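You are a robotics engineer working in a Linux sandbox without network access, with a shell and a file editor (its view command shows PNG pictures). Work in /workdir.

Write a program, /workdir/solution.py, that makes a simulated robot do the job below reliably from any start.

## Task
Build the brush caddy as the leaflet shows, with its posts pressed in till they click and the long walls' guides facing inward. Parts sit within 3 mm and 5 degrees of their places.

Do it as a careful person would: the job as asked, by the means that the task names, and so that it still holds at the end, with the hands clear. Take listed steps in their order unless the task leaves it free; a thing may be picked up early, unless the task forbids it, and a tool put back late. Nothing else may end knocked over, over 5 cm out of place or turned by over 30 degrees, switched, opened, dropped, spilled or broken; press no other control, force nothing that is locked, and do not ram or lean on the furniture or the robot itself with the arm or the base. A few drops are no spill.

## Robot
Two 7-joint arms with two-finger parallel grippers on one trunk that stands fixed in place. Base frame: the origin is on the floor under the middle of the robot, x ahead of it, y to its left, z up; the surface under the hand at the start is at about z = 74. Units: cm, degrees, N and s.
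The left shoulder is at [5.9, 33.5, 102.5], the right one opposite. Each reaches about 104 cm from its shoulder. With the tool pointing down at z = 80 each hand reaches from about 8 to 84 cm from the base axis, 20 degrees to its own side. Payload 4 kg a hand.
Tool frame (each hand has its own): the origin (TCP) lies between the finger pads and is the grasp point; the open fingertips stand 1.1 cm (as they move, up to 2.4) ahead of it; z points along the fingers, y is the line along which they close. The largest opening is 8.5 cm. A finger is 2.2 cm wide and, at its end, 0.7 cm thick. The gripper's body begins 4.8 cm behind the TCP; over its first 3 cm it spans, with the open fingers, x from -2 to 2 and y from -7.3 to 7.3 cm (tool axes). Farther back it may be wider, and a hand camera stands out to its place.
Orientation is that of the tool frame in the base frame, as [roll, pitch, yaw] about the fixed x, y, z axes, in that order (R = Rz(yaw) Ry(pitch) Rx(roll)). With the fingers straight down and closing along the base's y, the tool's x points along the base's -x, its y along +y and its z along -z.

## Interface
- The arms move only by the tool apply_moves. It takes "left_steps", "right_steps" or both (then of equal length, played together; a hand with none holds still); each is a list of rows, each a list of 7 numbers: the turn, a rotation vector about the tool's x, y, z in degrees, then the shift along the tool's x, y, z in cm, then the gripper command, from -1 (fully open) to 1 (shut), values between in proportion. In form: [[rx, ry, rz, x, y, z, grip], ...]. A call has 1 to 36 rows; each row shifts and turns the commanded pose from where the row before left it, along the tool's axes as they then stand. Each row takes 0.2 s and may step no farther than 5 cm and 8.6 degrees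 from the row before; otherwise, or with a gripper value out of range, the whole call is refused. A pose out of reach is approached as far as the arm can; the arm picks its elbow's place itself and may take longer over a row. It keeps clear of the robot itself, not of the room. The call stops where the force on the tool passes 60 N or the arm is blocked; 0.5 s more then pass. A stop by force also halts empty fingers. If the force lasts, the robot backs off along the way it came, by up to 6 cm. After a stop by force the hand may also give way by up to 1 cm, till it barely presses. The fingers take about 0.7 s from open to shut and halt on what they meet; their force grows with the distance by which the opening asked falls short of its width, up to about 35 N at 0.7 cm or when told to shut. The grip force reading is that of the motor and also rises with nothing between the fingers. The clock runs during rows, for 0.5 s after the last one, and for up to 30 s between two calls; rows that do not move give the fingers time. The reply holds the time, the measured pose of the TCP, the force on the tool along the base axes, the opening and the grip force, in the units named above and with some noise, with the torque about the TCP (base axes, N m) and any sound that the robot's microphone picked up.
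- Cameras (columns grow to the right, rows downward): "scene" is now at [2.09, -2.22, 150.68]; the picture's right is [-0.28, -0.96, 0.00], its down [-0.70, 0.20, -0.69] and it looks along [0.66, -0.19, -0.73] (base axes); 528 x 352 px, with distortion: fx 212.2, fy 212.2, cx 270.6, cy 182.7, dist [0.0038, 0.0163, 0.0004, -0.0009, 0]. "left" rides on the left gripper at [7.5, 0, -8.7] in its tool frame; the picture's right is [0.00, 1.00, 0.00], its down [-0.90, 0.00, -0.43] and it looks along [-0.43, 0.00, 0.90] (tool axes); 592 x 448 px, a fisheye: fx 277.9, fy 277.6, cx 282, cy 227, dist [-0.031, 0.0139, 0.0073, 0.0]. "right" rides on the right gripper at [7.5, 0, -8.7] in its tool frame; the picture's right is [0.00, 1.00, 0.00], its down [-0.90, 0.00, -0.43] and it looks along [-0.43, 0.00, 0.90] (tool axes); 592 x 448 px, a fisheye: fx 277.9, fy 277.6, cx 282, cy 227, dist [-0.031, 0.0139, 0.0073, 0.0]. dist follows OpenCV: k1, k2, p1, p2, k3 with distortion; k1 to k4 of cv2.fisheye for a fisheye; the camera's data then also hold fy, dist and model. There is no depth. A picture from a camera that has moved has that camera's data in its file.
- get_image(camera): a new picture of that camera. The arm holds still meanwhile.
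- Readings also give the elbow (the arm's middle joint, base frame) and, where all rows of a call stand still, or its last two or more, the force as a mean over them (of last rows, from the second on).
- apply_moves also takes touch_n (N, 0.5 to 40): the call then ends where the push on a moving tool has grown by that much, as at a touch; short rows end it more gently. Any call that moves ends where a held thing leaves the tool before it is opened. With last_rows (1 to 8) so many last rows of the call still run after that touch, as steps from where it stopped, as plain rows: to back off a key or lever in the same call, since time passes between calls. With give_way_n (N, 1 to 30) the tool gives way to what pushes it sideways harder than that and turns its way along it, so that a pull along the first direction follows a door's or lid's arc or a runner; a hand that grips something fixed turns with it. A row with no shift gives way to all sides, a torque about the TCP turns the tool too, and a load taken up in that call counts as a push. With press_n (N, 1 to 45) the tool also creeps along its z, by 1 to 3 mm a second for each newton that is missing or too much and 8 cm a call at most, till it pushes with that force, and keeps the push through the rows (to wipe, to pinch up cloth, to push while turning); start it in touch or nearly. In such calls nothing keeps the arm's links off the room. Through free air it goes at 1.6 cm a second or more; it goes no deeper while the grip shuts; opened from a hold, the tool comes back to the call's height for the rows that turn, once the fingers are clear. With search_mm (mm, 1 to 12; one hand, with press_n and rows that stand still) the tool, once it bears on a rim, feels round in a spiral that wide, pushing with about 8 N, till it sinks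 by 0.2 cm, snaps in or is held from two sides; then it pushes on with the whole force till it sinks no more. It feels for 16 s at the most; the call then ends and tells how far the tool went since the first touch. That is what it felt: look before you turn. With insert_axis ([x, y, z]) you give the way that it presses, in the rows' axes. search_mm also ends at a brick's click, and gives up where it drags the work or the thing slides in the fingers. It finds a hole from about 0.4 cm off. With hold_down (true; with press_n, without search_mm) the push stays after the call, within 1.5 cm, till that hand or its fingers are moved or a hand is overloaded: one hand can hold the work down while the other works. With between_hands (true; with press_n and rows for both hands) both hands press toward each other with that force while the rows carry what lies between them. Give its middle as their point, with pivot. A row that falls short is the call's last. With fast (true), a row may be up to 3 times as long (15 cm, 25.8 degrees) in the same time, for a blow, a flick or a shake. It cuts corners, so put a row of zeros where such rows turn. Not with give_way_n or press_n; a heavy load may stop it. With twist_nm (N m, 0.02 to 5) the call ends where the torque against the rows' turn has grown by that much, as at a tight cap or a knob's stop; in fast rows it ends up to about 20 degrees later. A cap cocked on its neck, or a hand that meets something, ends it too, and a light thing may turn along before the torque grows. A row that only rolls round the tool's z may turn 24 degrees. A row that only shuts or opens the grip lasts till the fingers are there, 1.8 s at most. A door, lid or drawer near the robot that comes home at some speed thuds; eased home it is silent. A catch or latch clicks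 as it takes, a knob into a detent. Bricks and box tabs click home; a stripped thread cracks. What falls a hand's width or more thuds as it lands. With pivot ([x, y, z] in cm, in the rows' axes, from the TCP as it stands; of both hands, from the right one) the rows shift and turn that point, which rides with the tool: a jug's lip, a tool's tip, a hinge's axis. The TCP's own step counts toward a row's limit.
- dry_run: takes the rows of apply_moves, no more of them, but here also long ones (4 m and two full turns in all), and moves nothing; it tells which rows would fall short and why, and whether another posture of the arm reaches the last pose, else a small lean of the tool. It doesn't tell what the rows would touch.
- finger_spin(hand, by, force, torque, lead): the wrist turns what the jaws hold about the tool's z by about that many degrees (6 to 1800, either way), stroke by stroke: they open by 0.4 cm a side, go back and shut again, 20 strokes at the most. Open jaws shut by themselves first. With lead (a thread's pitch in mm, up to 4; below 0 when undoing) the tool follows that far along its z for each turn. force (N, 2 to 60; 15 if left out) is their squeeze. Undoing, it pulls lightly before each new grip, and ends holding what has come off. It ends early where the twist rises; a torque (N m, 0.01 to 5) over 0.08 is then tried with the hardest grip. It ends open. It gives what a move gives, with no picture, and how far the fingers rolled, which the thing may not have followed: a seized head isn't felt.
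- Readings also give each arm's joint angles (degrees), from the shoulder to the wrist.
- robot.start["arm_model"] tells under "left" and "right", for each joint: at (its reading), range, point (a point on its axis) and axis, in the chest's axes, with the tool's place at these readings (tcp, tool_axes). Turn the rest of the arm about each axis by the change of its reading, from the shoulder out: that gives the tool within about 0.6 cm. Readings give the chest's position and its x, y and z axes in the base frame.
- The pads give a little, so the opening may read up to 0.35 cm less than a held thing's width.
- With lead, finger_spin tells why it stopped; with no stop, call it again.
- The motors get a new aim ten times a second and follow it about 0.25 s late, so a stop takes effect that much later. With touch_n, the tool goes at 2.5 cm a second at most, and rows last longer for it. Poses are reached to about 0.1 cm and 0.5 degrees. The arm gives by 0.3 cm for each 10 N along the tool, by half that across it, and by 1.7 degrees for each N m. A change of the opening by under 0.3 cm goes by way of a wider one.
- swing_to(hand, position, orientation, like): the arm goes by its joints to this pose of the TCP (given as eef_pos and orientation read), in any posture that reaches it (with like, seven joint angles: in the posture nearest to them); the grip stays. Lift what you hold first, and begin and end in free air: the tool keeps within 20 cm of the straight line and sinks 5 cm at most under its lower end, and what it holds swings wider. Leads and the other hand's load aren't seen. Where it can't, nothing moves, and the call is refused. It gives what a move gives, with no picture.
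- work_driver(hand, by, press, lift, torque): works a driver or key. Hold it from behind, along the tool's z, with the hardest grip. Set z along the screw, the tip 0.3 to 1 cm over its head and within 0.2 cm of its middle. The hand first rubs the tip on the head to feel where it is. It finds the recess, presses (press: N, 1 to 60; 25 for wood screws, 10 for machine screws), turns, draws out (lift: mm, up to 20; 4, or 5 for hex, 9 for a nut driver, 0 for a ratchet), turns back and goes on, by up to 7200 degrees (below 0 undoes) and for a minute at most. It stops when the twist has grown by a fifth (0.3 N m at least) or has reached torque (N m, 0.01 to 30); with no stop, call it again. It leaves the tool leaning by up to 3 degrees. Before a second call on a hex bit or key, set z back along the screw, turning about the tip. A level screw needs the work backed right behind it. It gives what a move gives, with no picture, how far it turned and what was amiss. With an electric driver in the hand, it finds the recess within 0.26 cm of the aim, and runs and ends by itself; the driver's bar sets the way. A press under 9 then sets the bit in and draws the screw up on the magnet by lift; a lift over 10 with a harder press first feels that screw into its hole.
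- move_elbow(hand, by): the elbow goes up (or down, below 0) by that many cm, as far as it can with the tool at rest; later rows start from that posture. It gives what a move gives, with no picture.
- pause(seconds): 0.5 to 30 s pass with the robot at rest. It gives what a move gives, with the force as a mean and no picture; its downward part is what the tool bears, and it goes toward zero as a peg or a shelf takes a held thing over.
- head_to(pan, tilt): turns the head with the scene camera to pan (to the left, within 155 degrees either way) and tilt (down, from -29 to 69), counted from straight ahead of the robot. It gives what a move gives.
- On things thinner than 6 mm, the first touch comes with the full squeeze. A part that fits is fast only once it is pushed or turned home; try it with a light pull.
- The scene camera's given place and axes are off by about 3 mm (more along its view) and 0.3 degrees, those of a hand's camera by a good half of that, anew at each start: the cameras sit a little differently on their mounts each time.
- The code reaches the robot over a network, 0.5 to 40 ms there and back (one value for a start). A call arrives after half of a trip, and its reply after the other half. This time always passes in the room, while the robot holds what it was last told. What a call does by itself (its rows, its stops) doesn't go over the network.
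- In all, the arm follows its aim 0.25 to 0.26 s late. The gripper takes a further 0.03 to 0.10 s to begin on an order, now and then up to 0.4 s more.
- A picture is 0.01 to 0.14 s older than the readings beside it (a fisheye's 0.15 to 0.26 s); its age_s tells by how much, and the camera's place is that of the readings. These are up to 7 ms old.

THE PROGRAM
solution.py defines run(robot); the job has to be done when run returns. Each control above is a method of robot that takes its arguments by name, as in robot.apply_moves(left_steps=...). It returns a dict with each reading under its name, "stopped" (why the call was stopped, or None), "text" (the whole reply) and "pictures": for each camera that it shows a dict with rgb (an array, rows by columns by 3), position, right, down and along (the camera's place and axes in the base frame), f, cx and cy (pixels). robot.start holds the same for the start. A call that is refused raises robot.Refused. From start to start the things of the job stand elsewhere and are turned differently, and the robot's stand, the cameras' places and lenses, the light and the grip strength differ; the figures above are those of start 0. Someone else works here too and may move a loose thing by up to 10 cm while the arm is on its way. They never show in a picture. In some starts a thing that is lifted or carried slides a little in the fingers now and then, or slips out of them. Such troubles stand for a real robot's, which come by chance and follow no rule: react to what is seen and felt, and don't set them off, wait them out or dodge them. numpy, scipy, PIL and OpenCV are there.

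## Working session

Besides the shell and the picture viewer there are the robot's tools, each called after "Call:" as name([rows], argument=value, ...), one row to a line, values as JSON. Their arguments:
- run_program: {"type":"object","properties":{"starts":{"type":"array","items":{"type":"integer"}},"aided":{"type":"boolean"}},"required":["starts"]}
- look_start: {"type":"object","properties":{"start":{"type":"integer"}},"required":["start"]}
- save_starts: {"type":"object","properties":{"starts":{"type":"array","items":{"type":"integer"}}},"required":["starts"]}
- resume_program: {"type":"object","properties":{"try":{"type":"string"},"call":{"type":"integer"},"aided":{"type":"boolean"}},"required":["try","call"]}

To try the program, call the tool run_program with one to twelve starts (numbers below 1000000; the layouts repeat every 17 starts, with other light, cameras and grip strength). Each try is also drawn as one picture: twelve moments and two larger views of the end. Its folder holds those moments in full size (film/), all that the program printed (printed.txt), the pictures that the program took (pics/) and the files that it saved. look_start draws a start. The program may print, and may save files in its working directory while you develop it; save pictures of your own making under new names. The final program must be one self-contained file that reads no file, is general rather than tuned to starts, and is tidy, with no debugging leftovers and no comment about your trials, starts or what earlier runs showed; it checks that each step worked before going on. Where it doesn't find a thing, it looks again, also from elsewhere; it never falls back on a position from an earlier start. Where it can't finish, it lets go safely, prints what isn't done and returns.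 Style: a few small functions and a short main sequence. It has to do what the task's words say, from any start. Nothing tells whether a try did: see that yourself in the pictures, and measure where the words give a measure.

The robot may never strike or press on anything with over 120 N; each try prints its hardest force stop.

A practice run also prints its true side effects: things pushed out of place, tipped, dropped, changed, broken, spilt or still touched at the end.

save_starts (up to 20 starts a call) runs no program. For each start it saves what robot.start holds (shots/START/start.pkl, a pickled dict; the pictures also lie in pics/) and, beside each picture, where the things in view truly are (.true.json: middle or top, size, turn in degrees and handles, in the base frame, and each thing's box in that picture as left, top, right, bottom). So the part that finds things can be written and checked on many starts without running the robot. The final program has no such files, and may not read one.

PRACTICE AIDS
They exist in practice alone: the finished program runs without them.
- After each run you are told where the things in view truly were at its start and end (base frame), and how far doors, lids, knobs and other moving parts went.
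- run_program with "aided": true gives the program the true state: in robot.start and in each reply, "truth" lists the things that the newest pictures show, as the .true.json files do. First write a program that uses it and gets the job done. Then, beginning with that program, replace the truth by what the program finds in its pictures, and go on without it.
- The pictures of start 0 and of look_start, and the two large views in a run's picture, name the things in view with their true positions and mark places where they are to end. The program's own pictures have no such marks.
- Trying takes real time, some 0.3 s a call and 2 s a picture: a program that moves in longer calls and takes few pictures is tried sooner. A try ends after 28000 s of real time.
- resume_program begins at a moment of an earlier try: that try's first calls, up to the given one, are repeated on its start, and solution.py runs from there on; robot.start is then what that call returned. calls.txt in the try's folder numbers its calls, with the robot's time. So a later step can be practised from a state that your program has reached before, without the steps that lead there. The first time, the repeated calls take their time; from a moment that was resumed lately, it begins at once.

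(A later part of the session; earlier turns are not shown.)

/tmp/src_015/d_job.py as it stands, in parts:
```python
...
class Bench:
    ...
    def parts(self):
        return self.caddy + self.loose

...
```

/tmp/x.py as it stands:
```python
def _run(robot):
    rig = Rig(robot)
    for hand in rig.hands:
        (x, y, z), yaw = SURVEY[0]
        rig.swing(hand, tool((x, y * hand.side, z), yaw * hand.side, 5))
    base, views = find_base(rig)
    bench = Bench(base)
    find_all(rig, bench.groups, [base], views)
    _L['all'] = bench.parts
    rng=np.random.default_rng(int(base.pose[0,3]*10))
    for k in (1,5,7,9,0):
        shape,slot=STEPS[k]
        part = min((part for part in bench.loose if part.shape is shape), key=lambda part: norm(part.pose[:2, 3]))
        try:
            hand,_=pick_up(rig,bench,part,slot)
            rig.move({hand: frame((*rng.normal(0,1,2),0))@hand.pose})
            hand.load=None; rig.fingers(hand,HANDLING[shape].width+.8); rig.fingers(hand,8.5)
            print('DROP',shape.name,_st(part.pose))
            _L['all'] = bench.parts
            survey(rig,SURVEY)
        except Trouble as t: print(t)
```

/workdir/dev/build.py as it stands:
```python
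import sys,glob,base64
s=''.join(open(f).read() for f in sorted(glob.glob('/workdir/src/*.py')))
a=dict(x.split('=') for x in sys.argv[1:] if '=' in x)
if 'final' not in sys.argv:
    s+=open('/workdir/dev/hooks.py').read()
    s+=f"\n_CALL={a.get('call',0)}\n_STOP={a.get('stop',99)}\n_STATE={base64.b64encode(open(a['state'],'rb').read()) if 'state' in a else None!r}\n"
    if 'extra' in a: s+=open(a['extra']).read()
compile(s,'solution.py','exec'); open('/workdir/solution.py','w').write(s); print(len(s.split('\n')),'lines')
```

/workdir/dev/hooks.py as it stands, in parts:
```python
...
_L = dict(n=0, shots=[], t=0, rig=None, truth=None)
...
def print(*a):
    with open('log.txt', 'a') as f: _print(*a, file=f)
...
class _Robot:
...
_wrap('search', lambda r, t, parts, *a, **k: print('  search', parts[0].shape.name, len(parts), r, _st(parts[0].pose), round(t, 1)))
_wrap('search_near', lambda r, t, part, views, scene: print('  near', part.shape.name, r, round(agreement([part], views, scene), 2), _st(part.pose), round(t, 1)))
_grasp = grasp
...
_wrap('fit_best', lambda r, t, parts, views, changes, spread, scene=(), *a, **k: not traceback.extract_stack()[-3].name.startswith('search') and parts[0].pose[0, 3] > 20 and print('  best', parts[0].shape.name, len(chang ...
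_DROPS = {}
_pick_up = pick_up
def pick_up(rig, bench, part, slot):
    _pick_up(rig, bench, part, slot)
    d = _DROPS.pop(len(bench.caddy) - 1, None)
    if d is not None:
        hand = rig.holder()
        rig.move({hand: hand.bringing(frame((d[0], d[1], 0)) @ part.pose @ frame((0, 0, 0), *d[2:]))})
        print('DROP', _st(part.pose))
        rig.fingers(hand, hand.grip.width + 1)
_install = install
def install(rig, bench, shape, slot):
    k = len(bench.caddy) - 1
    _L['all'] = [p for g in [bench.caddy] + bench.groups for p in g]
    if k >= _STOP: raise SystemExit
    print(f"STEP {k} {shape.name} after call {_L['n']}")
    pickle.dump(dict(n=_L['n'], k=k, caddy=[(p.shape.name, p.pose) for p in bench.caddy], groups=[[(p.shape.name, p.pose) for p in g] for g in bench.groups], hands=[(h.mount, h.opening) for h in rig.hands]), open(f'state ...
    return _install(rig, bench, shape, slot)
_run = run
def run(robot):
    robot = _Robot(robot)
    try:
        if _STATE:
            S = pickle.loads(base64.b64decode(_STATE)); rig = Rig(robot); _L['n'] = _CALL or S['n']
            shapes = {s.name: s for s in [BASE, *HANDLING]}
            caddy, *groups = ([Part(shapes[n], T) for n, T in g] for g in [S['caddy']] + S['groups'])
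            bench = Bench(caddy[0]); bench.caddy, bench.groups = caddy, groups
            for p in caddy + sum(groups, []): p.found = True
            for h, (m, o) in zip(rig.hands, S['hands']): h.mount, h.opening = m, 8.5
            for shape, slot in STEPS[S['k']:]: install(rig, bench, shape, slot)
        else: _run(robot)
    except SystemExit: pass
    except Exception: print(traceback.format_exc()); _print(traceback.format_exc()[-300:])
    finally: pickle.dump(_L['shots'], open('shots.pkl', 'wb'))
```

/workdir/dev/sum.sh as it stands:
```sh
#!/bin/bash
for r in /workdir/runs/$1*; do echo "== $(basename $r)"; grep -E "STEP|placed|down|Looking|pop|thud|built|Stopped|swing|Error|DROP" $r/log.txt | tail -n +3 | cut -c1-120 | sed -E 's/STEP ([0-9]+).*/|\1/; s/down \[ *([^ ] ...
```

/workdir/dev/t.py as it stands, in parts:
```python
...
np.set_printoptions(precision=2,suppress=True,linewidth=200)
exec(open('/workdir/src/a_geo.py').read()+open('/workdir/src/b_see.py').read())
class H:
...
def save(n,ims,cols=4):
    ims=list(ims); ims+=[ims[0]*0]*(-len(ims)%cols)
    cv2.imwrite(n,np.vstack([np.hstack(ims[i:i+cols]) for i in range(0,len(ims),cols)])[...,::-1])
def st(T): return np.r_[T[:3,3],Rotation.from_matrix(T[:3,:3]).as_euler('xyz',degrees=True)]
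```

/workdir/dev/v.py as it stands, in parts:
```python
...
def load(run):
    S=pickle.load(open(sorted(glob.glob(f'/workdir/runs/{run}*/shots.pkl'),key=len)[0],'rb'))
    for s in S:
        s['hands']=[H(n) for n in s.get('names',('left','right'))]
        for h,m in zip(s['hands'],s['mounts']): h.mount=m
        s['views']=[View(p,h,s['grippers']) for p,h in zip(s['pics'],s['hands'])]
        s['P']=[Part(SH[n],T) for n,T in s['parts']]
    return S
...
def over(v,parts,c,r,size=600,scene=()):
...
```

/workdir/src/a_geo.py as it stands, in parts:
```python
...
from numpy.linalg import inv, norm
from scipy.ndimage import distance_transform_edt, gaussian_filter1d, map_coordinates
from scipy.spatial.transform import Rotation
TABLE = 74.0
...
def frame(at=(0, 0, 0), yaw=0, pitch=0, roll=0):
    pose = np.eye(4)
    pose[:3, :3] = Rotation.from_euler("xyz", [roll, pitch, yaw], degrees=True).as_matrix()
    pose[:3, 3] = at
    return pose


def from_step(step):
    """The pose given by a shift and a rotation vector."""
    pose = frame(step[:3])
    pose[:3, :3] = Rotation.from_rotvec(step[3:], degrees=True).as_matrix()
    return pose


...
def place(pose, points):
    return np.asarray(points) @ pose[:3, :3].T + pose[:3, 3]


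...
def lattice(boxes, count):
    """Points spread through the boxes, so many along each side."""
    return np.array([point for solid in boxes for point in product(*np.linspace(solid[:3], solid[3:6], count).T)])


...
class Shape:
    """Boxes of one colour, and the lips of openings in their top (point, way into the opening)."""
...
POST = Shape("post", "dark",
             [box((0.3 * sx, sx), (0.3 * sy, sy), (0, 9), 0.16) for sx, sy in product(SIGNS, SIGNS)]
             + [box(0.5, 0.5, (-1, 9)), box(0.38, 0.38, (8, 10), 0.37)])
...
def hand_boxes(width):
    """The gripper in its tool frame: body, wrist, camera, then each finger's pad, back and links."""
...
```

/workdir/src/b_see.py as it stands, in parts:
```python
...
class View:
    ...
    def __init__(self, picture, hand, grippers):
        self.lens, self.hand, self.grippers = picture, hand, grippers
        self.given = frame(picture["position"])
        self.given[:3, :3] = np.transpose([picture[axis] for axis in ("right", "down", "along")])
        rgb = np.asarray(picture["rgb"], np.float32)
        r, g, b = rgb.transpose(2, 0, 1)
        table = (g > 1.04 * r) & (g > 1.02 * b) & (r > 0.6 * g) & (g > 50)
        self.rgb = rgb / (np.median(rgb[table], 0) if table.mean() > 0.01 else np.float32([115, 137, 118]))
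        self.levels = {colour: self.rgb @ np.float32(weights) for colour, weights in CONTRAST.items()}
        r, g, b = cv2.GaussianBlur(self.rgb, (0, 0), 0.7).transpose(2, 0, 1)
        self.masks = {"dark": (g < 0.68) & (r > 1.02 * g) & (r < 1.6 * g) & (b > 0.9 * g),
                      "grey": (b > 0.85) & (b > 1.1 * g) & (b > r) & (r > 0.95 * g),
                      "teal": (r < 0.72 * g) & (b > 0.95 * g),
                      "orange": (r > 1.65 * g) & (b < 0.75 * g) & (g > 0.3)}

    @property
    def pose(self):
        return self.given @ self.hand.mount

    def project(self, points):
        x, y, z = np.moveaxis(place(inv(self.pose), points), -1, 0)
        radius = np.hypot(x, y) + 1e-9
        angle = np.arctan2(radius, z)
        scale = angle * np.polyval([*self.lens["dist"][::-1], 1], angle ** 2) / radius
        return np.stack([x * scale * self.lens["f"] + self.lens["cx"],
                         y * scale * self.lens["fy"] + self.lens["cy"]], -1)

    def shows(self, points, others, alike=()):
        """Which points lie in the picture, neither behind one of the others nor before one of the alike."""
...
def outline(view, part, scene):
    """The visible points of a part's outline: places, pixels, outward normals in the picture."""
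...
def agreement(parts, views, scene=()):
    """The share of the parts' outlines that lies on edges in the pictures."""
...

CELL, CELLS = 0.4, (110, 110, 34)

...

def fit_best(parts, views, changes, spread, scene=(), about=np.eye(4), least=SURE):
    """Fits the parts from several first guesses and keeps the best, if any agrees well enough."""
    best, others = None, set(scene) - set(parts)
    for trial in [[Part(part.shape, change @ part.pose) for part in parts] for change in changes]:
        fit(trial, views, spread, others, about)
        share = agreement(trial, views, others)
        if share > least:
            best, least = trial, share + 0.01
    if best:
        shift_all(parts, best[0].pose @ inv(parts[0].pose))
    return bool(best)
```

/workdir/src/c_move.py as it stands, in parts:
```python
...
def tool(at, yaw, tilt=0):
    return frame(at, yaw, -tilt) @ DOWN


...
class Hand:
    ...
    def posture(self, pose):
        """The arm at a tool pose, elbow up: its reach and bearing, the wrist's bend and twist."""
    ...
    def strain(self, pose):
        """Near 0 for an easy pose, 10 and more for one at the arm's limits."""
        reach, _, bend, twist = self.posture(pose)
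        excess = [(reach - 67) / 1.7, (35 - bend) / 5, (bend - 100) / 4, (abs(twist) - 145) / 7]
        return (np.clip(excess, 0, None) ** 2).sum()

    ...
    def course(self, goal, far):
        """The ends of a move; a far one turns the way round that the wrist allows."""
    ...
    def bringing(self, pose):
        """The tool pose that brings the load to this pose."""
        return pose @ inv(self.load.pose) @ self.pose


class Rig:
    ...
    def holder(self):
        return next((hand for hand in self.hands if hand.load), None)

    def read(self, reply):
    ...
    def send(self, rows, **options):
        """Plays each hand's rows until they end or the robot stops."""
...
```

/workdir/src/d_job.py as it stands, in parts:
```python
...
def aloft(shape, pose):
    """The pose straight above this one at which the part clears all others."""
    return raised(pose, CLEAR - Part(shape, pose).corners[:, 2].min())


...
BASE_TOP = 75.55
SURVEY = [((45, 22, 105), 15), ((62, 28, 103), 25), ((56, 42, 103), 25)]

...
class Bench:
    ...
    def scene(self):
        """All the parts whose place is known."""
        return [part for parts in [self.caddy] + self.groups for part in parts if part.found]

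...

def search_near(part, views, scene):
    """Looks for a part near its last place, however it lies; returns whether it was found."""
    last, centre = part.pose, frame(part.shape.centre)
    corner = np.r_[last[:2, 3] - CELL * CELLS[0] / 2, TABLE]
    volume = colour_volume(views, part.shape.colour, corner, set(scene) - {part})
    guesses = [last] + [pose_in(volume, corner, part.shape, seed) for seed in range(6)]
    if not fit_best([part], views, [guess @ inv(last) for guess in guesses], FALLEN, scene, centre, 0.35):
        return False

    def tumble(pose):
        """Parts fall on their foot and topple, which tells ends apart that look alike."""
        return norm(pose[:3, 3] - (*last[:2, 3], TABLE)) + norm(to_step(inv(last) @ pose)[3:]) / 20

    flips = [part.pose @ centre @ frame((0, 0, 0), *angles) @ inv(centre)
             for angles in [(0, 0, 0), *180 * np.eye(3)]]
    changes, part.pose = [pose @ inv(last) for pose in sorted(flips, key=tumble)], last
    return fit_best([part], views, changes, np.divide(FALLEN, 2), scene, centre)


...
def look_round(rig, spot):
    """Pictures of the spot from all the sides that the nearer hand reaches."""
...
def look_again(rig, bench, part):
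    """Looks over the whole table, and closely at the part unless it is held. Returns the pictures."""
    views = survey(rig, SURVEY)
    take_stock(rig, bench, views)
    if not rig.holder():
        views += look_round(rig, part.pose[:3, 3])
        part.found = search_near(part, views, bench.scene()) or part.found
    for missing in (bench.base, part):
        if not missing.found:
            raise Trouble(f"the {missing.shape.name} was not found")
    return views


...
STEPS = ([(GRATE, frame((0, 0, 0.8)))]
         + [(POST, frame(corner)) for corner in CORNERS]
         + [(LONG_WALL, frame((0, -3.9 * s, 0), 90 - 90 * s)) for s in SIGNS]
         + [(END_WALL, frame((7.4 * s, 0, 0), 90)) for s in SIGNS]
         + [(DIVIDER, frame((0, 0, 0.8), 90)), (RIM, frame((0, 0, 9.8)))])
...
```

View /tmp/o.png

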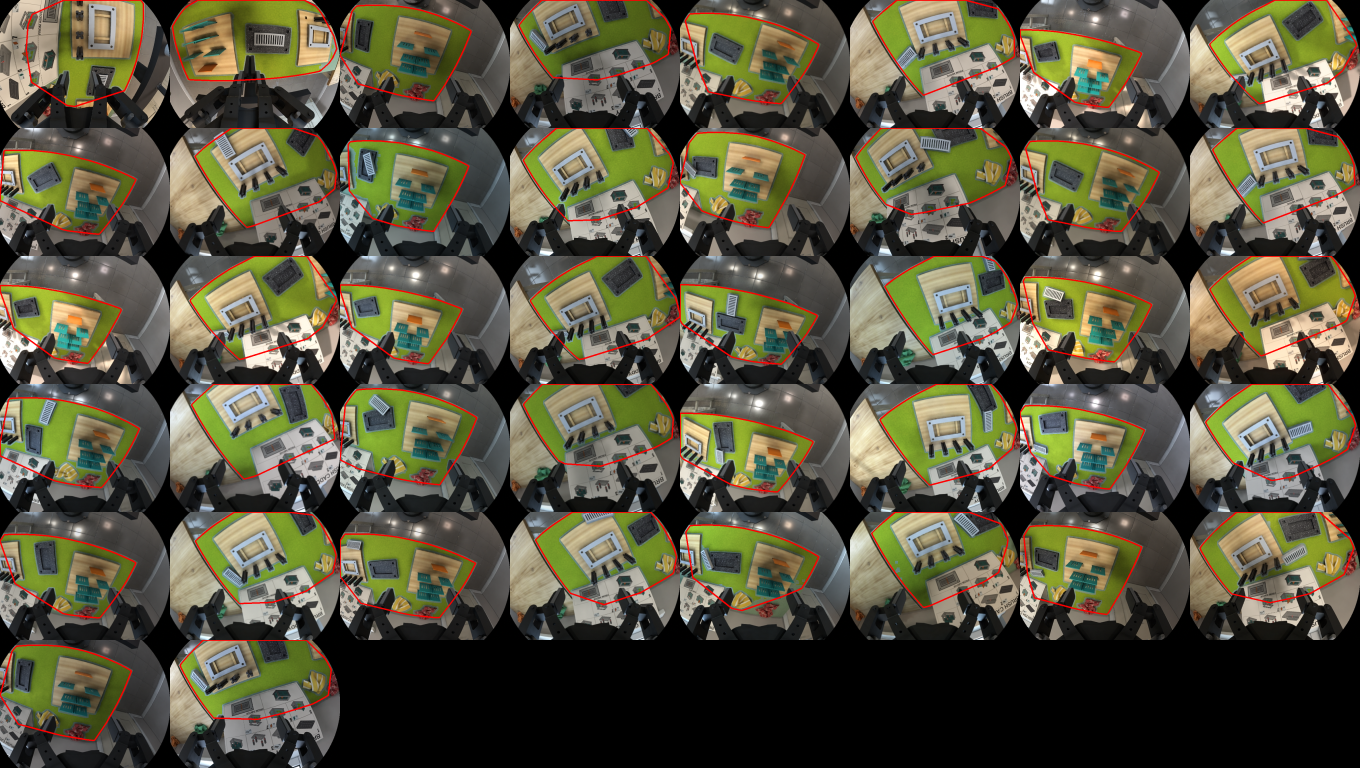

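```bash
cd /workdir && cp -r src /tmp/src_020 && python3 - <<'EOF'
def sub(f,a,b,n=1):
    s=open(f).read(); assert s.count(a)>=1,(f,a); 
    if n==1: assert s.count(a)==1,(f,a,s.count(a))
    open(f,'w').write(s.replace(a,b))
def cut(f,a,b,new):
    s=open(f).read(); i=s.index(a); j=s.index(b,i); open(f,'w').write(s[:i]+new+s[j:])
a='src/a_geo.py'; b='src/b_see.py'; c='src/c_move.py'; d='src/d_job.py'
sub(a,"gaussian_filter1d, map_coordinates","gaussian_filter1d, label, map_coordinates")
sub(b,'''                      "orange": (r > 1.65 * g) & (b < 0.75 * g) & (g > 0.3)}
''','''                      "orange": (r > 1.65 * g) & (b < 0.75 * g) & (g > 0.3)}
        green = cv2.erode(np.uint8((abs(r - g) < 0.11 * g) & (abs(b - g) < 0.14 * g) & (g > 0.4)), np.ones((9, 9)))
        self.table = np.zeros_like(green)
        if green.any():
            cv2.fillConvexPoly(self.table, cv2.convexHull(cv2.findNonZero(green)), 1)
''')
cut(b,"CELL, CELLS = ","def fit_best(",'''CELL, FIRST_CELL, CELLS = 0.4, np.array([28, -68, TABLE]), (150, 320, 34)


def colour_volume(views, colour, others):
    """Which cells over the table show the colour in most views, leaving out the other parts."""
    def votes(view, points):
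        return map_coordinates((view.masks[colour] - 0.6) * view.table, view.project(points).T[::-1], order=1)

    cells = FIRST_CELL + CELL * np.indices(CELLS).reshape(3, -1).T
    filled = sum(votes(view, cells) > 0 for view in views) > 1
    cells, alike = cells[filled], [part for part in others if part.shape.colour == colour]
    filled[filled] = sum(votes(view, cells) * view.shows(cells, others, alike) for view in views) > 0.45
    return filled.reshape(CELLS)


def patches(volume):
    """The middles of the largest patches in a volume."""
    labels = label(volume)[0]
    sizes = np.bincount(labels[volume])
    return [FIRST_CELL + CELL * np.argwhere(labels == i).mean(0) for i in np.argsort(-sizes)[:3] if sizes[i] > 20]


def poses_in(volume, spot, shape):
    """Poses near the spot at which the shape lies within the volume, each from rounds of random trials."""
    random, count = np.random.default_rng(0), 2500
    distance, starts = np.minimum(distance_transform_edt(~volume, CELL), 3), np.argwhere(volume)
    starts = starts[norm((FIRST_CELL + CELL * starts - spot)[:, :2], axis=1) < 6]
    for _ in range(6 if len(starts) else 0):
        points = random.permutation(0.93 * (lattice(shape.boxes, 4) - shape.centre))[:80] / CELL
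        at, turn = random.choice(starts, count), Rotation.from_quat(random.normal(size=(count, 4)))
        for spread in (1.2, 1, 0.8, 0.6, 0.4, 0.3, 0.2, 0.1, 0):
            cells = at[:, :, None] + turn.as_matrix() @ points.T
            misfit = map_coordinates(distance, cells.transpose(1, 0, 2), order=1, cval=3).mean(1)
            best = np.resize(misfit.argsort()[:30], count)
            at = at[best] + spread / CELL * random.normal(size=(count, 3))
            turn = Rotation.from_rotvec(0.22 * spread * random.normal(size=(count, 3))) * turn[best]
        yield from_step(np.r_[FIRST_CELL + CELL * at[0], turn[0].as_rotvec(degrees=True)]) @ frame(-shape.centre)


''')
cut(d,"def search_near(","    if not fit_best([part], views, [guess",'''def search_near(part, spot, views, scene):
    """Looks for a part near the spot, however it lies; returns whether it was found."""
    last, centre = part.pose, frame(part.shape.centre)
    volume = colour_volume(views, part.shape.colour, set(scene) - {part})
    guesses = [last, *poses_in(volume, spot, part.shape)]
''')
sub(d,'''        views += look_round(rig, part.pose[:3, 3])
        part.found = search_near(part, views, bench.scene()) or part.found
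''','''        spots = [] if part.found else patches(colour_volume(views, part.shape.colour, bench.scene()))
        for spot in spots + [part.pose[:3, 3]]:
            views += look_round(rig, spot)
            if search_near(part, spot, views, bench.scene()):
                part.found = True
                break
''')
sub('dev/hooks.py',"lambda r, t, part, views, scene: print('  near', part.shape.name,","lambda r, t, part, spot, views, scene: print('  near', part.shape.name, spot,")
EOF
cat > dev/v2.py <<'EOF'
exec(open('/workdir/dev/v.py').read())
exec(open('/workdir/src/c_move.py').read()+open('/workdir/src/d_job.py').read())
TN={'post':'corner post','long wall':'long wall panel','end wall':'end wall panel','divider':'dividing panel','drain grate':'drain grate','top rim':'top rim'}
EOF
cat > /tmp/f.py <<'EOF'
exec(open('/workdir/dev/v2.py').read())
ims=[]
def test(part,P,sv,views,truth):
    t=time.time(); vol=colour_volume(sv,part.shape.colour,set(P)-{part}); sp=patches(vol); L=label(vol)[0]
    print(part.shape.name,[(s.round(),round(min(norm(s-x) for x in truth),1)) for s in sp],np.sort(np.bincount(L[vol]))[::-1][:4],round(time.time()-t,1))
    for s in sp+[part.pose[:3,3]]:
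        a=search_near(part,s,views,P)
        if a: break
    c=place(part.pose,part.shape.centre)
    print('   ',a,round(agreement([part],views,P),2),st(part.pose),'err',min(norm(c-x) for x in truth).round(2),round(time.time()-t,1),flush=True)
    v=max(views,key=lambda v:len(outline(v,part,set(P))[0])/norm(v.pose[:3,3]-c))
    ims.append(over(v,[part],c,9,300,set(P)))
r=sys.argv[1]
if r=='a':
    S=load('020_start19'); P=S[22]['P']; test(P[6],P,[v for s in S[14:17] for v in s['views']],[v for s in S[14:23] for v in s['views']],[(61.9,-12.2,75)])
    S=load('018_start3'); P=S[12]['P']; print([(i,len(s['views'])) for i,s in enumerate(S)][:20]); ps=[p for p in P if p.shape is POST]; P=[p for p in P if p not in ps[:3]]
    test(ps[3],P,[v for s in S[8:11] for v in s['views']],[v for s in S[8:14] for v in s['views']],[(74,-20.7,76),(74,-27.5,78.1),(74,-33.8,78),(74,-39.9,78)])
else:
    S=load(r)
    for d in range(5):
        ss=S[4+4*d+1:4+4*d+4]; views=[v for s in ss for v in s['views']]
        if len(ss)<3: continue
        P=ss[0]['P']; part=P[-1]
        for j,T in enumerate(hist if d else []): P[len(P)-1-d+j].pose=T
        if d==0: hist=[]
        test(part,P,views,views,[x['centre'] for s in ss for x in (s['truth'] or []) if x['name']==TN[part.shape.name]]); hist.append(part.pose)
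save(f'/tmp/o_{r}.png',ims,5)
EOF
nproc; for r in a 017_start1 017_start7 017_start10; do OMP_NUM_THREADS=1 python3 /tmp/f.py $r > /tmp/f_$r.txt 2>&1 & done; wait; cat /tmp/f_a.txt /tmp/f_017*.txt | sed 's/array//g; s/np.float64//g'
```

```text
2
post [(([ 73., -37.,  78.]), (27.2)), (([ 61., -13.,  76.]), (1.1)), (([ 72., -18.,  77.]), (11.6))] [3656 1062  249  104] 11.9
    True 0.82 [ 59.06 -15.82  75.07 -90.59  -3.37 -38.27] err 0.1 149.7
[(0, 2), (1, 2), (2, 2), (3, 2), (4, 1), (5, 2), (6, 2), (7, 1), (8, 2), (9, 2), (10, 2), (11, 1), (12, 1), (13, 1), (14, 2), (15, 2), (16, 2), (17, 1), (18, 1), (19, 1)]
post [(([ 73., -29.,  79.]), (2.0)), (([87., 30., 76.]), (52.6)), (([ 80., -15.,  82.]), (10.0))] [11553   202    34    28] 4.7
    True 0.63 [  74.1   -25.06   76.97 -152.58   74.93  -61.45] err 0.11 54.1
post [(([ 71., -38.,  78.]), (14.7)), (([ 59., -29.,  77.]), (1.3)), (([ 56., -51.,  77.]), (1.1))] [1450 1304 1195  560] 12.3
    True 0.85 [ 60.   -25.47  76.58  75.84  -6.96 -13.55] err 0.1 59.3
long wall [(([55., 20., 78.]), (1.8)), (([ 73., -16.,  78.]), (40.4)), (([ 72., -20.,  78.]), (43.4))] [2346  263   24   13] 7.9
    True 0.91 [54.65 19.67 75.74  0.07 -0.01 90.34] err 0.07 28.4
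end wall [(([47., 14., 82.]), (1.8)), (([ 73., -16.,  78.]), (40.4)), (([ 72., -20.,  78.]), (43.0))] [598 213  29  13] 8.1
    True 0.92 [  46.92   14.86   84.37 -179.85   -0.16  -90.42] err 0.07 28.0
divider [] [10  7  1  1] 6.0
    False 0.0 [ 41.14  21.74  87.34  -0.     0.1  -89.9 ] err 12.19 20.7
post [(([ 81., -44.,  79.]), (8.9)), (([ 72., -27.,  80.]), (0.8)), (([ 81., -25.,  77.]), (10.1))] [4784 1479  528  121] 13.2
    True 0.89 [ 71.61 -26.52  76.42  -0.35   0.19   2.98] err 0.2 63.0
long wall [(([60., 24., 78.]), (0.7)), (([58., 25., 87.]), (8.3))] [3985   35   11    9] 8.8
    True 0.93 [ 63.09  24.15  75.73 -46.    -0.96  93.96] err 0.15 30.0
long wall [(([60., 23., 78.]), (0.8)), (([ 83., -23.,  78.]), (49.3))] [2810   93   16   11] 8.7
    True 0.9 [  56.66   23.8    81.6  -133.19    0.61  -87.14] err 0.17 30.5
divider [(([52., 22., 79.]), (0.5))] [656   3   0] 5.3
    True 0.91 [ 52.34  21.22  75.77   0.07   0.   -86.82] err 0.07 18.8
post [(([ 55., -26.,  78.]), (0.5)), (([ 70., -49.,  78.]), (11.1)), (([ 70., -30.,  78.]), (13.1))] [2105 1209  429  228] 13.2
    True 0.77 [ 57.82 -28.79  76.66 -42.84 -75.63 -11.2 ] err 0.15 39.9
long wall [(([53., 16., 79.]), (2.4)), (([56., 15., 81.]), (4.3)), (([ 71., -29.,  78.]), (47.3))] [13407   146   103    48] 7.9
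    True 0.93 [ 57.45  16.35  76.4  -88.99  -0.39  92.55] err 0.09 29.0
end wall [(([51.,  9., 77.]), (1.7)), (([ 71., -29.,  78.]), (43.7)), (([ 71., -32.,  78.]), (46.8))] [1261   65   27   10] 9.2
    False 0.03 [48.5  11.47 87.16  0.39 -0.2  89.98] err 15.41 79.5
divider [(([41., 17., 76.]), (3.7))] [204   2   1   1] 3.0
    True 0.61 [  41.1    21.13   77.46  -13.84   85.87 -105.22] err 1.93 10.7
```

```bash
cd /workdir && cat > /tmp/a.py <<'EOF'
exec(open('/workdir/dev/v2.py').read())
ims=[]
for r,d,c,col in (('017_start10',2,(51,9,77),'teal'),('017_start10',3,(41,17,76),'orange'),('017_start1',3,(41,21,78),'orange')):
    S=load(r); ss=S[4+4*d+1:4+4*d+4]; views=[s['views'][0] for s in ss]
    print([x for x in ss[-1]['truth'] if 'panel' in x['name'] and norm(np.subtract(x['centre'],c))<6])
    for v in views:
        ims.append(raw(v,c,10,220))
        v2=v.lens; v.lens=dict(v2,rgb=np.repeat(v.masks[col][...,None],3,2).astype(np.uint8)*200+50*v.table[...,None]); ims.append(raw(v,c,10,220)); v.lens=v2
save('/tmp/o.png',ims,6)
EOF
python3 /tmp/a.py | cut -c1-500
```

```text
[]
[]
[{'name': 'dividing panel', 'centre': [41.3, 22.1, 79.0], 'size': [7.2, 0.4, 7.7], 'yaw': -90.0, 'tilt': 11, 'foot_top_z': [74.6, 83.5]}]
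```

View /tmp/o.png

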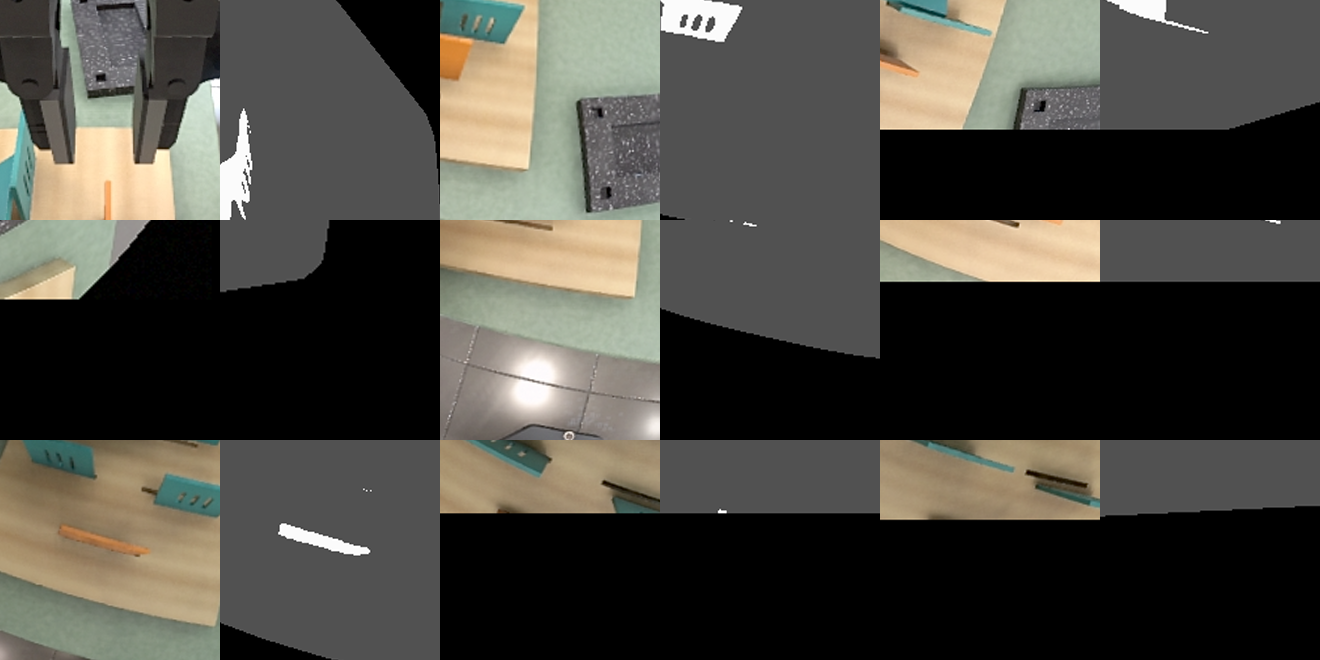

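```bash
cd /workdir && cat > /tmp/a.py <<'EOF'
exec(open('/workdir/dev/v2.py').read())
S=load('020_start19'); v0=S[0]['views'][0]
def cover(stops):
    X,Y=np.meshgrid(np.arange(30,86,5),np.arange(55,-66,-10),indexing='ij'); pts=np.stack([X,Y,X*0+76],-1).reshape(-1,3).astype(float); n=0
    for (x,y,z),yaw in stops:
        T=[tool((x,y*s,z),yaw*s,5) for s in (1,-1)]
        for t in T:
            cam=t@np.array([[0,-.9,-.43,7.5],[1,0,0,0],[0,-.43,.9,-8.7],[0,0,0,1]])
            v0.given=cam; v0.grippers=[(u,hand_boxes(8.5)) for u in T]
            n=n+v0.shows(pts,[])
    print(np.c_[X[:,0],n.reshape(X.shape)])
cover(SURVEY); cover(SURVEY+[((36,34,106),0)])
h=Hand('left',1); print(h.strain(tool((36,34,106),0,5)),h.posture(tool((36,34,106),0,5)))
EOF
python3 /tmp/a.py
```

```text
[[30  2  1  1  1  1  2  2  1  1  1  1  2  2]
 [35  3  3  1  1  1  2  2  1  1  1  3  3  2]
 [40  3  3  3  1  2  2  2  2  1  3  3  3  3]
 [45  3  3  3  3  2  2  2  2  3  3  3  3  3]
 [50  3  3  3  4  4  2  2  4  4  3  3  3  3]
 [55  3  3  3  4  4  3  3  4  4  3  3  3  3]
 [60  3  2  3  4  4  5  5  4  4  3  2  3  3]
 [65  2  2  4  4  4  5  5  4  4  4  2  2  2]
 [70  2  3  4  4  4  5  5  4  4  4  3  2  2]
 [75  1  3  4  4  5  5  5  5  4  4  3  1  2]
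 [80  1  3  3  4  5  5  5  5  4  3  3  1  1]
 [85  3  3  3  4  5  4  4  5  4  3  3  3  1]]
[[30  3  2  2  2  3  4  4  3  2  2  2  3  3]
 [35  4  4  2  2  3  4  4  3  2  2  4  4  3]
 [40  4  4  4  3  4  4  4  4  3  4  4  4  4]
 [45  4  4  4  5  4  4  4  4  5  4  4  4  4]
 [50  4  4  5  6  6  4  4  6  6  5  4  4  4]
 [55  4  4  5  6  6  5  5  6  6  5  4  4  4]
 [60  3  3  5  6  5  7  7  5  6  5  3  3  4]
 [65  2  4  6  6  5  6  6  5  6  6  4  2  3]
 [70  2  5  6  6  4  5  5  4  6  6  5  2  2]
 [75  1  5  6  5  6  5  5  6  5  6  5  1  2]
 [80  3  5  5  5  6  5  5  6  5  5  5  3  1]
 [85  5  5  4  5  6  4  4  6  5  4  5  5  1]]
7.465565295748784 (np.float64(43.893866811354236), np.float64(1.045164725882603), np.float64(72.77228664599153), np.float64(164.12623066606932))
```

```bash
cd /workdir && python3 - <<'EOF'
def sub(f,a,b,n=1):
    s=open(f).read(); assert s.count(a)>=1,(f,a); 
    if n==1: assert s.count(a)==1,(f,a,s.count(a))
    open(f,'w').write(s.replace(a,b))
def cut(f,a,b,new):
    s=open(f).read(); i=s.index(a); j=s.index(b,i); open(f,'w').write(s[:i]+new+s[j:])
d='src/d_job.py'; h='dev/hooks.py'
sub(d,"((56, 42, 103), 25)]","((56, 42, 103), 25), ((38, 30, 106), 25)]")
cut(h,"    d = _DROPS.pop(","_install = install",'''    d = _DROPS.pop(_L['k'], None)
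    if d is not None:
        hand = rig.holder()
        start, end = hand.course(hand.bringing(aloft(part.shape, bench.base.pose @ hand.slot)), True)
        way = end - start
        rows = hand.rows(start, end, 1 + int(max(norm(way[:3]) / 4, (norm(way[3:6]) + abs(way[6])) / 8.4)), True)
        if d == 'r': d = _L['rng'].uniform()
        k = int(d * len(rows)); rows = rows[:k + 5]
        for row in rows[k:]: row[6] = 1 - 2 * min(hand.grip.width + 1.5, 8.5) / 8.5
        print('DROP', k, len(rows))
        rig.send({hand: rows})
''')
cut(h,"    k = len(bench.caddy) - 1\n","    _L['all']","    k = _L['k'] = [i for i, s in enumerate(STEPS) if s[1] is slot][0]\n")
sub(h,"    return _install(rig, bench, shape, slot)\n",'''    try: return _install(rig, bench, shape, slot)
    except Trouble as t:
        if not _GO_ON: raise
        print('FAILED', t); lost = bench.groups.pop()[0]; lost.shape = Shape('lost ' + lost.shape.name, lost.shape.colour, lost.shape.boxes)
        if lost.found: bench.groups.insert(0, [lost])
''')
sub(h,"_DROPS = {}\n","_DROPS = {}; _GO_ON = False\n")
sub(h,"    robot = _Robot(robot)\n","    robot = _Robot(robot); _L['rng'] = np.random.default_rng(int(100 * abs(robot.start['left_eef_pos'][0])))\n")
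EOF
sed -i 's/Error|DROP/Error|DROP|FAILED/; s/cut -c1-120 |/sed -E "s\/ *#[0-9]+ .*heard: (\\w+).*\/[\\1]\/" | cut -c1-120 |/' dev/sum.sh; python3 dev/build.py stop=4; dev/sum.sh 020_start19
```

```text
1187 lines
== 020_start19
|0 d0.5 T0.09 |1 d0.94 d0.97 d0.14 |2 d0.25 |3 [thud] Looking again, since the post slipped out. Looking again, since the post was not found. Looking again, since the post was not found. Looking again, since the post was not found. Looking again, since the post was not found. Looking again, since the post was not found. Stopped, since the post could not be set in. Not set in: post, post, long wall, long wall, end wall, end wall, divider, 
```

Call:
run_program(starts=[19])

```text
start 19: the program ran to its end; ended at 296 s after 162 calls; force stops 0; side effects: none; picture: runs/021_start19/film.png
truly, at the start (base frame, cm): caddy base middle [47.4, -0.6, 74.8], turned -74.0 degrees; drain grate middle [39.3, 0.0, 76.1], turned -119.0 degrees; long wall panel middle [58.4, 28.4, 78.9], turned -88.0 degrees; end wall panel middle [46.9, 33.8, 78.9], turned -88.0 degrees; long wall panel middle [52.9, 28.2, 78.9], turned -88.0 degrees; end wall panel middle [47.3, 22.2, 78.9], turned -88.0 degrees; dividing panel middle [40.6, 27.8, 78.4], turned -88.0 degrees; top rim middle [55.4, -30.1, 77.0], turned -90.0 degrees; corner post middle [63.7, -21.1, 80.2], turned -90.0 degrees; corner post middle [63.7, -27.1, 80.2], turned -90.0 degrees; corner post middle [63.6, -33.1, 80.2], turned -90.0 degrees; corner post middle [63.6, -39.1, 80.2], turned -90.0 degrees; panel rack middle [48.1, 28.0, 74.9], turned -88.0 degrees; post block middle [53.6, -30.1, 75.3], turned -90.0 degrees; red napkin middle [81.5, 33.9, 75.8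]; yellow dishcloth middle [76.1, 11.4, 76.5]
truly, at the end (base frame, cm): caddy base middle [47.6, -0.8, 74.8], turned -73.0 degrees; drain grate middle [47.7, -0.8, 75.5], turned -73.0 degrees; long wall panel middle [58.4, 28.4, 78.9], turned -88.0 degrees; end wall panel middle [46.9, 33.8, 78.9], turned -88.0 degrees; long wall panel middle [52.9, 28.2, 78.9], turned -88.0 degrees; end wall panel middle [47.3, 22.2, 78.9], turned -88.0 degrees; dividing panel middle [40.6, 27.8, 78.4], turned -88.0 degrees; top rim middle [55.4, -30.1, 77.0], turned -90.0 degrees; corner post middle [53.4, -6.7, 80.2], turned -73.0 degrees; corner post middle [46.0, -9.0, 80.2], turned -74.0 degrees; corner post middle [49.2, 7.5, 80.2], turned -74.0 degrees; corner post middle [63.6, -39.1, 80.2], turned -90.0 degrees; panel rack middle [48.1, 28.0, 74.9], turned -88.0 degrees; yellow dishcloth middle [76.1, 11.4, 76.5]; post block middle [53.6, -30.1, 75.3], turned -90.0 degrees
```

```bash
cd /workdir && echo "_DROPS={k:'r' for k in (0,1,4,5,7,9,10)}; _GO_ON=True" > /tmp/x.py && python3 dev/build.py extra=/tmp/x.py
```

```text
1188 lines
```

Call:
run_program(starts=[4])

```text
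start 4: the program ran to its end; ended at 3072 s after 1083 calls; force stops 0; side effects: pc post3 on the floor; picture: runs/022_start4/film.png
truly, at the start (base frame, cm): caddy base middle [55.4, 3.0, 74.8], turned 126.0 degrees; drain grate middle [46.9, -33.2, 76.5], turned -179.0 degrees; long wall panel middle [69.2, 32.0, 78.9], turned -90.0 degrees; end wall panel middle [58.0, 37.8, 78.9], turned -90.0 degrees; long wall panel middle [63.7, 32.0, 78.9], turned -90.0 degrees; end wall panel middle [58.0, 26.2, 78.9], turned -90.0 degrees; dividing panel middle [51.5, 32.0, 78.4], turned -90.0 degrees; top rim middle [58.9, -26.6, 77.0], turned -85.0 degrees; corner post middle [66.3, -16.8, 80.2], turned -85.0 degrees; corner post middle [66.8, -22.8, 80.2], turned -85.0 degrees; corner post middle [67.4, -28.8, 80.2], turned -85.0 degrees; corner post middle [68.0, -34.8, 80.2], turned -85.0 degrees; post block middle [57.2, -26.7, 75.3], turned -85.0 degrees; panel rack middle [59.0, 32.0, 74.9], turned -90.0 degrees; caddy leaflet middle [89.4, -16.0, 87.3], turned -93.0 degrees
truly, at the end (base frame, cm): caddy base middle [55.2, 2.8, 74.8], turned 125.0 degrees; drain grate middle [55.2, 2.7, 75.5], turned 125.0 degrees; long wall panel middle [58.2, 4.8, 79.9], turned -55.0 degrees; end wall panel middle [51.0, 8.7, 79.9], turned -145.0 degrees; long wall panel middle [51.8, 0.4, 79.9], turned 125.0 degrees; end wall panel middle [59.5, -3.3, 79.9], turned 34.0 degrees; dividing panel middle [55.2, 2.7, 80.2], turned -145.0 degrees; top rim middle [55.1, 2.8, 85.0], turned 125.0 degrees; corner post middle [62.6, -1.1, 80.2], turned 125.0 degrees; corner post middle [56.2, -5.5, 80.2], turned -55.0 degrees; corner post middle [54.2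, 11.1, 80.2], turned 35.0 degrees; corner post middle [27.6, 7.9, 1.0], turned -99.0 degrees; post block middle [57.2, -26.7, 75.3], turned -85.0 degrees; panel rack middle [59.3, 31.8, 74.9], turned -89.0 degrees
```

```bash
cd /workdir; dev/sum.sh 022; grep -E "STEP|near|grip |DROP|Looking|TOUCH|swing" runs/022_start4/log.txt | cut -c1-170 | head -100
```

```text
== 022_start4
|0 DROP 5 10 [thud] Looking again, since the drain grate slipped out. F0. d0.46 T0.03 |1 DROP 1 6 [thud] Looking again, since the post slipped out. d0.23 |2 d0.19 |3 d0.27 |4 DROP 12 14 [thud] Looking again, since the post slipped out. [thud] Looking again, since the post was not found. #336 t978.1 swing [0] {'hand': 'left'} l [71.08, 48.32, 95.39] F[-0.6, 0.1, -1.0] w8.46 #337 t979.6 swing [0] {'hand': 'right'} r [45.01, -24.96, 108.05] F[-0.4, -0.1, -0.2] w8.52 Looking again, since the post was not found. #408 t1258.6 swing [0] {'hand': 'left'} l [71.07, 48.35, 95.38] F[-0.3, 0.1, -0.1] w8.48 #409 t1260.1 swing [0] {'hand': 'right'} r [44.97, -25.03, 107.98] F[-0.1, -0.2, -0.2] w8.52 Looking again, since the post was not found. #480 t1533.4 swing [0] {'hand': 'left'} l [71.08, 47.2, 95.38] F[-0.7, 1.2, 0.5] w8.47 #481 t1534.6 swing [0] {'hand': 'right'} r [44.96, -25.0, 108.04] F[-0.3, -0.5, 0.5] w8.52 Looking again, since the post was not found. #553 t1796.5 swing [0] {'hand': 'right'} r [45.01, -24.98, 107.97] F[-1.1, -0.4, -0.6] w8.52 Looking again, since the post was not found. FAILED the post could not be set in |5 DROP 14 19 [thud] Looking again, since the long wall slipped out. F0. d0.07 T0.18 |6 d0.07 T0.09 |7 DROP 6 11 [thud] Looking again, since the end wall slipped out. #726 t2223.6 swing [0] {'hand': 'left'} l [55.97, 42.0, 103.0] F[0.0, 0.3, -0.1] w8.52 F-0. Looking again, since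 the end wall was not gripped. F-0. Looking again, since the end wall was not gripped. F0. Looking again, since the end wall was not gripped. F0. d0.04 T0. |8 d0.08 T-0.02 |9 DROP 15 20 [thud] Looking again, since the divider slipped out. #935 t2731.8 swing [0] {'hand': 'left'} l [55.99, 41.95, 103.08] F[-0.1, -0.3, -0.3] w8.51 F-0. d-0.01 T0.08 |10 DROP 16 20 Looking again, since the top rim slipped out. F0. d0.09 T0.06 The caddy is built. 
   #1 t16.2 swing [0] {'hand': 'left'} l [45.01, 22.04, 105.05] F[-0.1, -0.1, 0.5] w8.49   
   #2 t17.9 swing [0] {'hand': 'right'} r [44.94, -22.04, 105.04] F[-0.4, 0.2, 0.1] w8.54   
STEP 0 drain grate after call 18
  grip right [  0.    -0.     0.92   0.    -0.   180.  ] 4.9 [ 41.63   2.25  33.49 -24.97]
DROP 5 10
Looking again, since the drain grate slipped out.
  near drain grate [ 48.69 -16.07  76.63] True 0.87 [ 49.32 -16.27  77.75 -12.68  -9.16 -23.12] 19.3
  grip right [-0.    0.    0.92  0.   -0.    0.  ] 4.9 [49.19 31.59 49.84 99.12]
STEP 1 post after call 89
  grip right [ -0.    -0.13   8.01   0.    12.   -90.  ] 2.0 [62.91  9.52 62.91 84.42]
DROP 1 6
Looking again, since the post slipped out.
  near post [ 81.08 -26.04  79.55] False 0.04 [ 62.91  -8.54  92.19  -1.4   -0.2  -27.34] 35.9
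  near post [82.37 41.25 75.62] False 0.04 [ 62.91  -8.54  92.19  -1.4   -0.2  -27.34] 43.5
  near post [61.75 -6.83 75.49] True 0.79 [ 67.3   -6.67  74.94  90.08   2.24 -84.74] 77.1
  grip right [  0.     1.63   2.5  180.   -89.92  90.  ] 2.0 [ 64.42  23.24  60.53 -23.35]
  grip left [ 0.13  0.    8.01  0.   12.    0.  ] 2.0 [44.11 -9.54 39.85 10.4 ]
STEP 2 post after call 180
  grip right [-0.   -0.    7.83  0.   -0.   90.  ] 2.0 [  63.02    9.94   65.31 -102.03]
STEP 3 post after call 203
  grip right [ 0.    0.13  8.01  0.   12.   90.  ] 2.0 [  63.02   10.45   68.03 -107.74]
STEP 4 post after call 226
  grip right [-0.   -0.    7.83  0.   -0.   90.  ] 2.0 [ 63.22  -1.17  65.68 -90.89]
DROP 12 14
Looking again, since the post slipped out.
  near post [ 81.13 -25.89  79.55] False 0.04 [47.91  6.67 88.17 -0.1   0.   37.  ] 40.2
  near post [82.63 40.21 75.88] False 0.04 [47.91  6.67 88.17 -0.1   0.   37.  ] 39.8
  near post [48.51  8.95 80.09] False 0.03 [47.91  6.67 88.17 -0.1   0.   37.  ] 74.9
  near post [47.91  6.67 88.17] False 0.02 [47.91  6.67 88.17 -0.1   0.   37.  ] 130.2
Looking again, since the post was not found.
  near post [ 81.17 -25.99  79.6 ] False 0.05 [47.91  6.67 88.17 -0.1   0.   37.  ] 38.0
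   #336 t978.1 swing [0] {'hand': 'left'} l [71.08, 48.32, 95.39] F[-0.6, 0.1, -1.0] w8.46   
   #337 t979.6 swing [0] {'hand': 'right'} r [45.01, -24.96, 108.05] F[-0.4, -0.1, -0.2] w8.52   
  near post [81.89 41.43 77.24] False 0.04 [47.91  6.67 88.17 -0.1   0.   37.  ] 40.0
  near post [48.5   9.16 80.36] False 0.03 [47.91  6.67 88.17 -0.1   0.   37.  ] 82.9
  near post [47.91  6.67 88.17] False 0.03 [47.91  6.67 88.17 -0.1   0.   37.  ] 139.5
Looking again, since the post was not found.
  near post [ 81.17 -26.08  79.55] False 0.04 [47.91  6.67 88.17 -0.1   0.   37.  ] 30.8
   #408 t1258.6 swing [0] {'hand': 'left'} l [71.07, 48.35, 95.38] F[-0.3, 0.1, -0.1] w8.48   
   #409 t1260.1 swing [0] {'hand': 'right'} r [44.97, -25.03, 107.98] F[-0.1, -0.2, -0.2] w8.52   
  near post [81.56 41.55 76.19] False 0.04 [47.91  6.67 88.17 -0.1   0.   37.  ] 42.7
  near post [49.15  8.66 78.93] False 0.03 [47.91  6.67 88.17 -0.1   0.   37.  ] 78.7
  near post [47.91  6.67 88.17] False 0.02 [47.91  6.67 88.17 -0.1   0.   37.  ] 125.2
Looking again, since the post was not found.
  near post [ 81.16 -26.03  79.51] False 0.03 [47.91  6.67 88.17 -0.1   0.   37.  ] 36.4
   #480 t1533.4 swing [0] {'hand': 'left'} l [71.08, 47.2, 95.38] F[-0.7, 1.2, 0.5] w8.47   
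   #481 t1534.6 swing [0] {'hand': 'right'} r [44.96, -25.0, 108.04] F[-0.3, -0.5, 0.5] w8.52   
  near post [81.56 40.37 76.46] False 0.03 [47.91  6.67 88.17 -0.1   0.   37.  ] 39.3
  near post [48.25  9.12 80.4 ] False 0.02 [47.91  6.67 88.17 -0.1   0.   37.  ] 77.9
  near post [47.91  6.67 88.17] False 0.03 [47.91  6.67 88.17 -0.1   0.   37.  ] 126.5
Looking again, since the post was not found.
  near post [ 80.69 -26.5   79.9 ] False 0.05 [47.91  6.67 88.17 -0.1   0.   37.  ] 36.0
   #553 t1796.5 swing [0] {'hand': 'right'} r [45.01, -24.98, 107.97] F[-1.1, -0.4, -0.6] w8.52   
  near post [81.16 41.68 76.42] False 0.05 [47.91  6.67 88.17 -0.1   0.   37.  ] 36.1
  near post [48.2   8.95 80.15] False 0.03 [47.91  6.67 88.17 -0.1   0.   37.  ] 77.9
  near post [47.91  6.67 88.17] False 0.03 [47.91  6.67 88.17 -0.1   0.   37.  ] 126.1
Looking again, since the post was not found.
STEP 5 long wall after call 595
  grip left [  0.     0.25   7.64   0.    -0.   180.  ] 0.9 [  58.87   -1.5    57.97 -100.89]
DROP 14 19
Looking again, since the long wall slipped out.
  near long wall [49.96  2.   77.66] True 0.91 [ 50.62  -2.25  75.44 -79.62 -10.75  -4.64] 22.9
  grip left [  0.    -1.17   2.3    0.   -79.62  90.  ] 1.1 [ 51.38 -40.54  34.77  32.63]
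  grip right [-0.    0.25  7.64  0.   -0.    0.  ] 0.9 [62.46  9.64 86.57 -3.39]
STEP 6 long wall after call 678
  grip left [-0.    0.25  7.64  0.   -0.    0.  ] 0.9 [64.28 -1.29 66.39 81.84]
STEP 7 end wall after call 704
  grip left [ 0.15  0.    7.82  0.   12.    0.  ] 0.4 [53.14 -0.8  48.45 87.85]
DROP 6 11
Looking again, since the end wall slipped out.
   #726 t2223.6 swing [0] {'hand': 'left'} l [55.97, 42.0, 103.0] F[0.0, 0.3, -0.1] w8.52   
  near end wall [67.22  3.49 76.1 ] True 0.94 [  66.13    6.44   74.42  -91.52   -2.11 -148.45] 20.0
  grip left [  0.    -0.91   1.78 180.   -76.48 -90.  ] 6.6 [  63.1   -20.94   48.47 -143.41]
Looking again, since the end wall was not gripped.
  near end wall [66.15  6.46 74.42] True 0.96 [  66.15    6.43   74.42  -91.47   -2.21 -148.42] 20.6
  grip left [  0.    -0.91   1.78 180.   -76.53 -90.  ] 6.6 [  63.15  -20.91   48.62 -143.31]
Looking again, since the end wall was not gripped.
  near end wall [66.14  6.46 74.42] True 0.95 [  66.15    6.44   74.4   -91.45   -2.26 -148.49] 22.1
  grip left [  0.    -0.91   1.78 180.   -76.55 -90.  ] 6.6 [  63.18  -20.85   48.71 -143.07]
Looking again, since the end wall was not gripped.
  near end wall [66.15  6.46 74.4 ] True 0.96 [  66.15    6.42   74.38  -91.28   -2.25 -148.37] 21.0
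  grip left [   0.     -0.85    1.6  -180.    -64.72  -90.  ] 6.6 [  58.16  -17.1    30.69 -126.59]
  grip right [-0.    0.    7.63  0.   -0.    0.  ] 0.4 [55.87  5.88 73.5  14.2 ]
STEP 8 end wall after call 887
  grip left [-0.    0.    7.63  0.   -0.    0.  ] 0.4 [53.37  4.74 50.8  83.12]
STEP 9 divider after call 913
  grip left [-0.    0.    6.73  0.   -0.    0.  ] 0.4 [  46.66   -1.76   42.07 -106.89]
DROP 15 20
Looking again, since the divider slipped out.
   #935 t2731.8 swing [0] {'hand': 'left'} l [55.99, 41.95, 103.08] F[-0.1, -0.3, -0.3] w8.51   
  near divider [53.16 16.92 75.38] True 0.97 [ 54.26  14.71  74.62  76.14  -8.72 147.35] 19.3
  grip left [  0.     0.69   2.03   0.   -64.14 -90.  ] 7.2 [ 58.69 -14.2   61.27 104.4 ]
  grip right [-0.    0.    6.73  0.   -0.    0.  ] 0.4 [ 53.93  15.5   56.78 149.07]
STEP 10 top rim after call 998
  grip right [ 2.    4.1   1.13  0.   -0.    0.  ] 2.0 [58.04  5.35 53.12 80.05]
DROP 16 20
Looking again, since the top rim slipped out.
  near top rim [54.52 -5.42 79.66] True 0.87 [ 52.18  -4.76  81.03 -66.    14.94 158.1 ] 32.6
  grip right [ 7.72 -1.63 -0.4  90.    0.    7.71] 0.8 [ 59.03  55.06  75.23 -96.16]
  grip left [ 2.    4.1   1.13  0.   -0.    0.  ] 2.0 [ 31.79 -20.    33.22 -38.09]
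```

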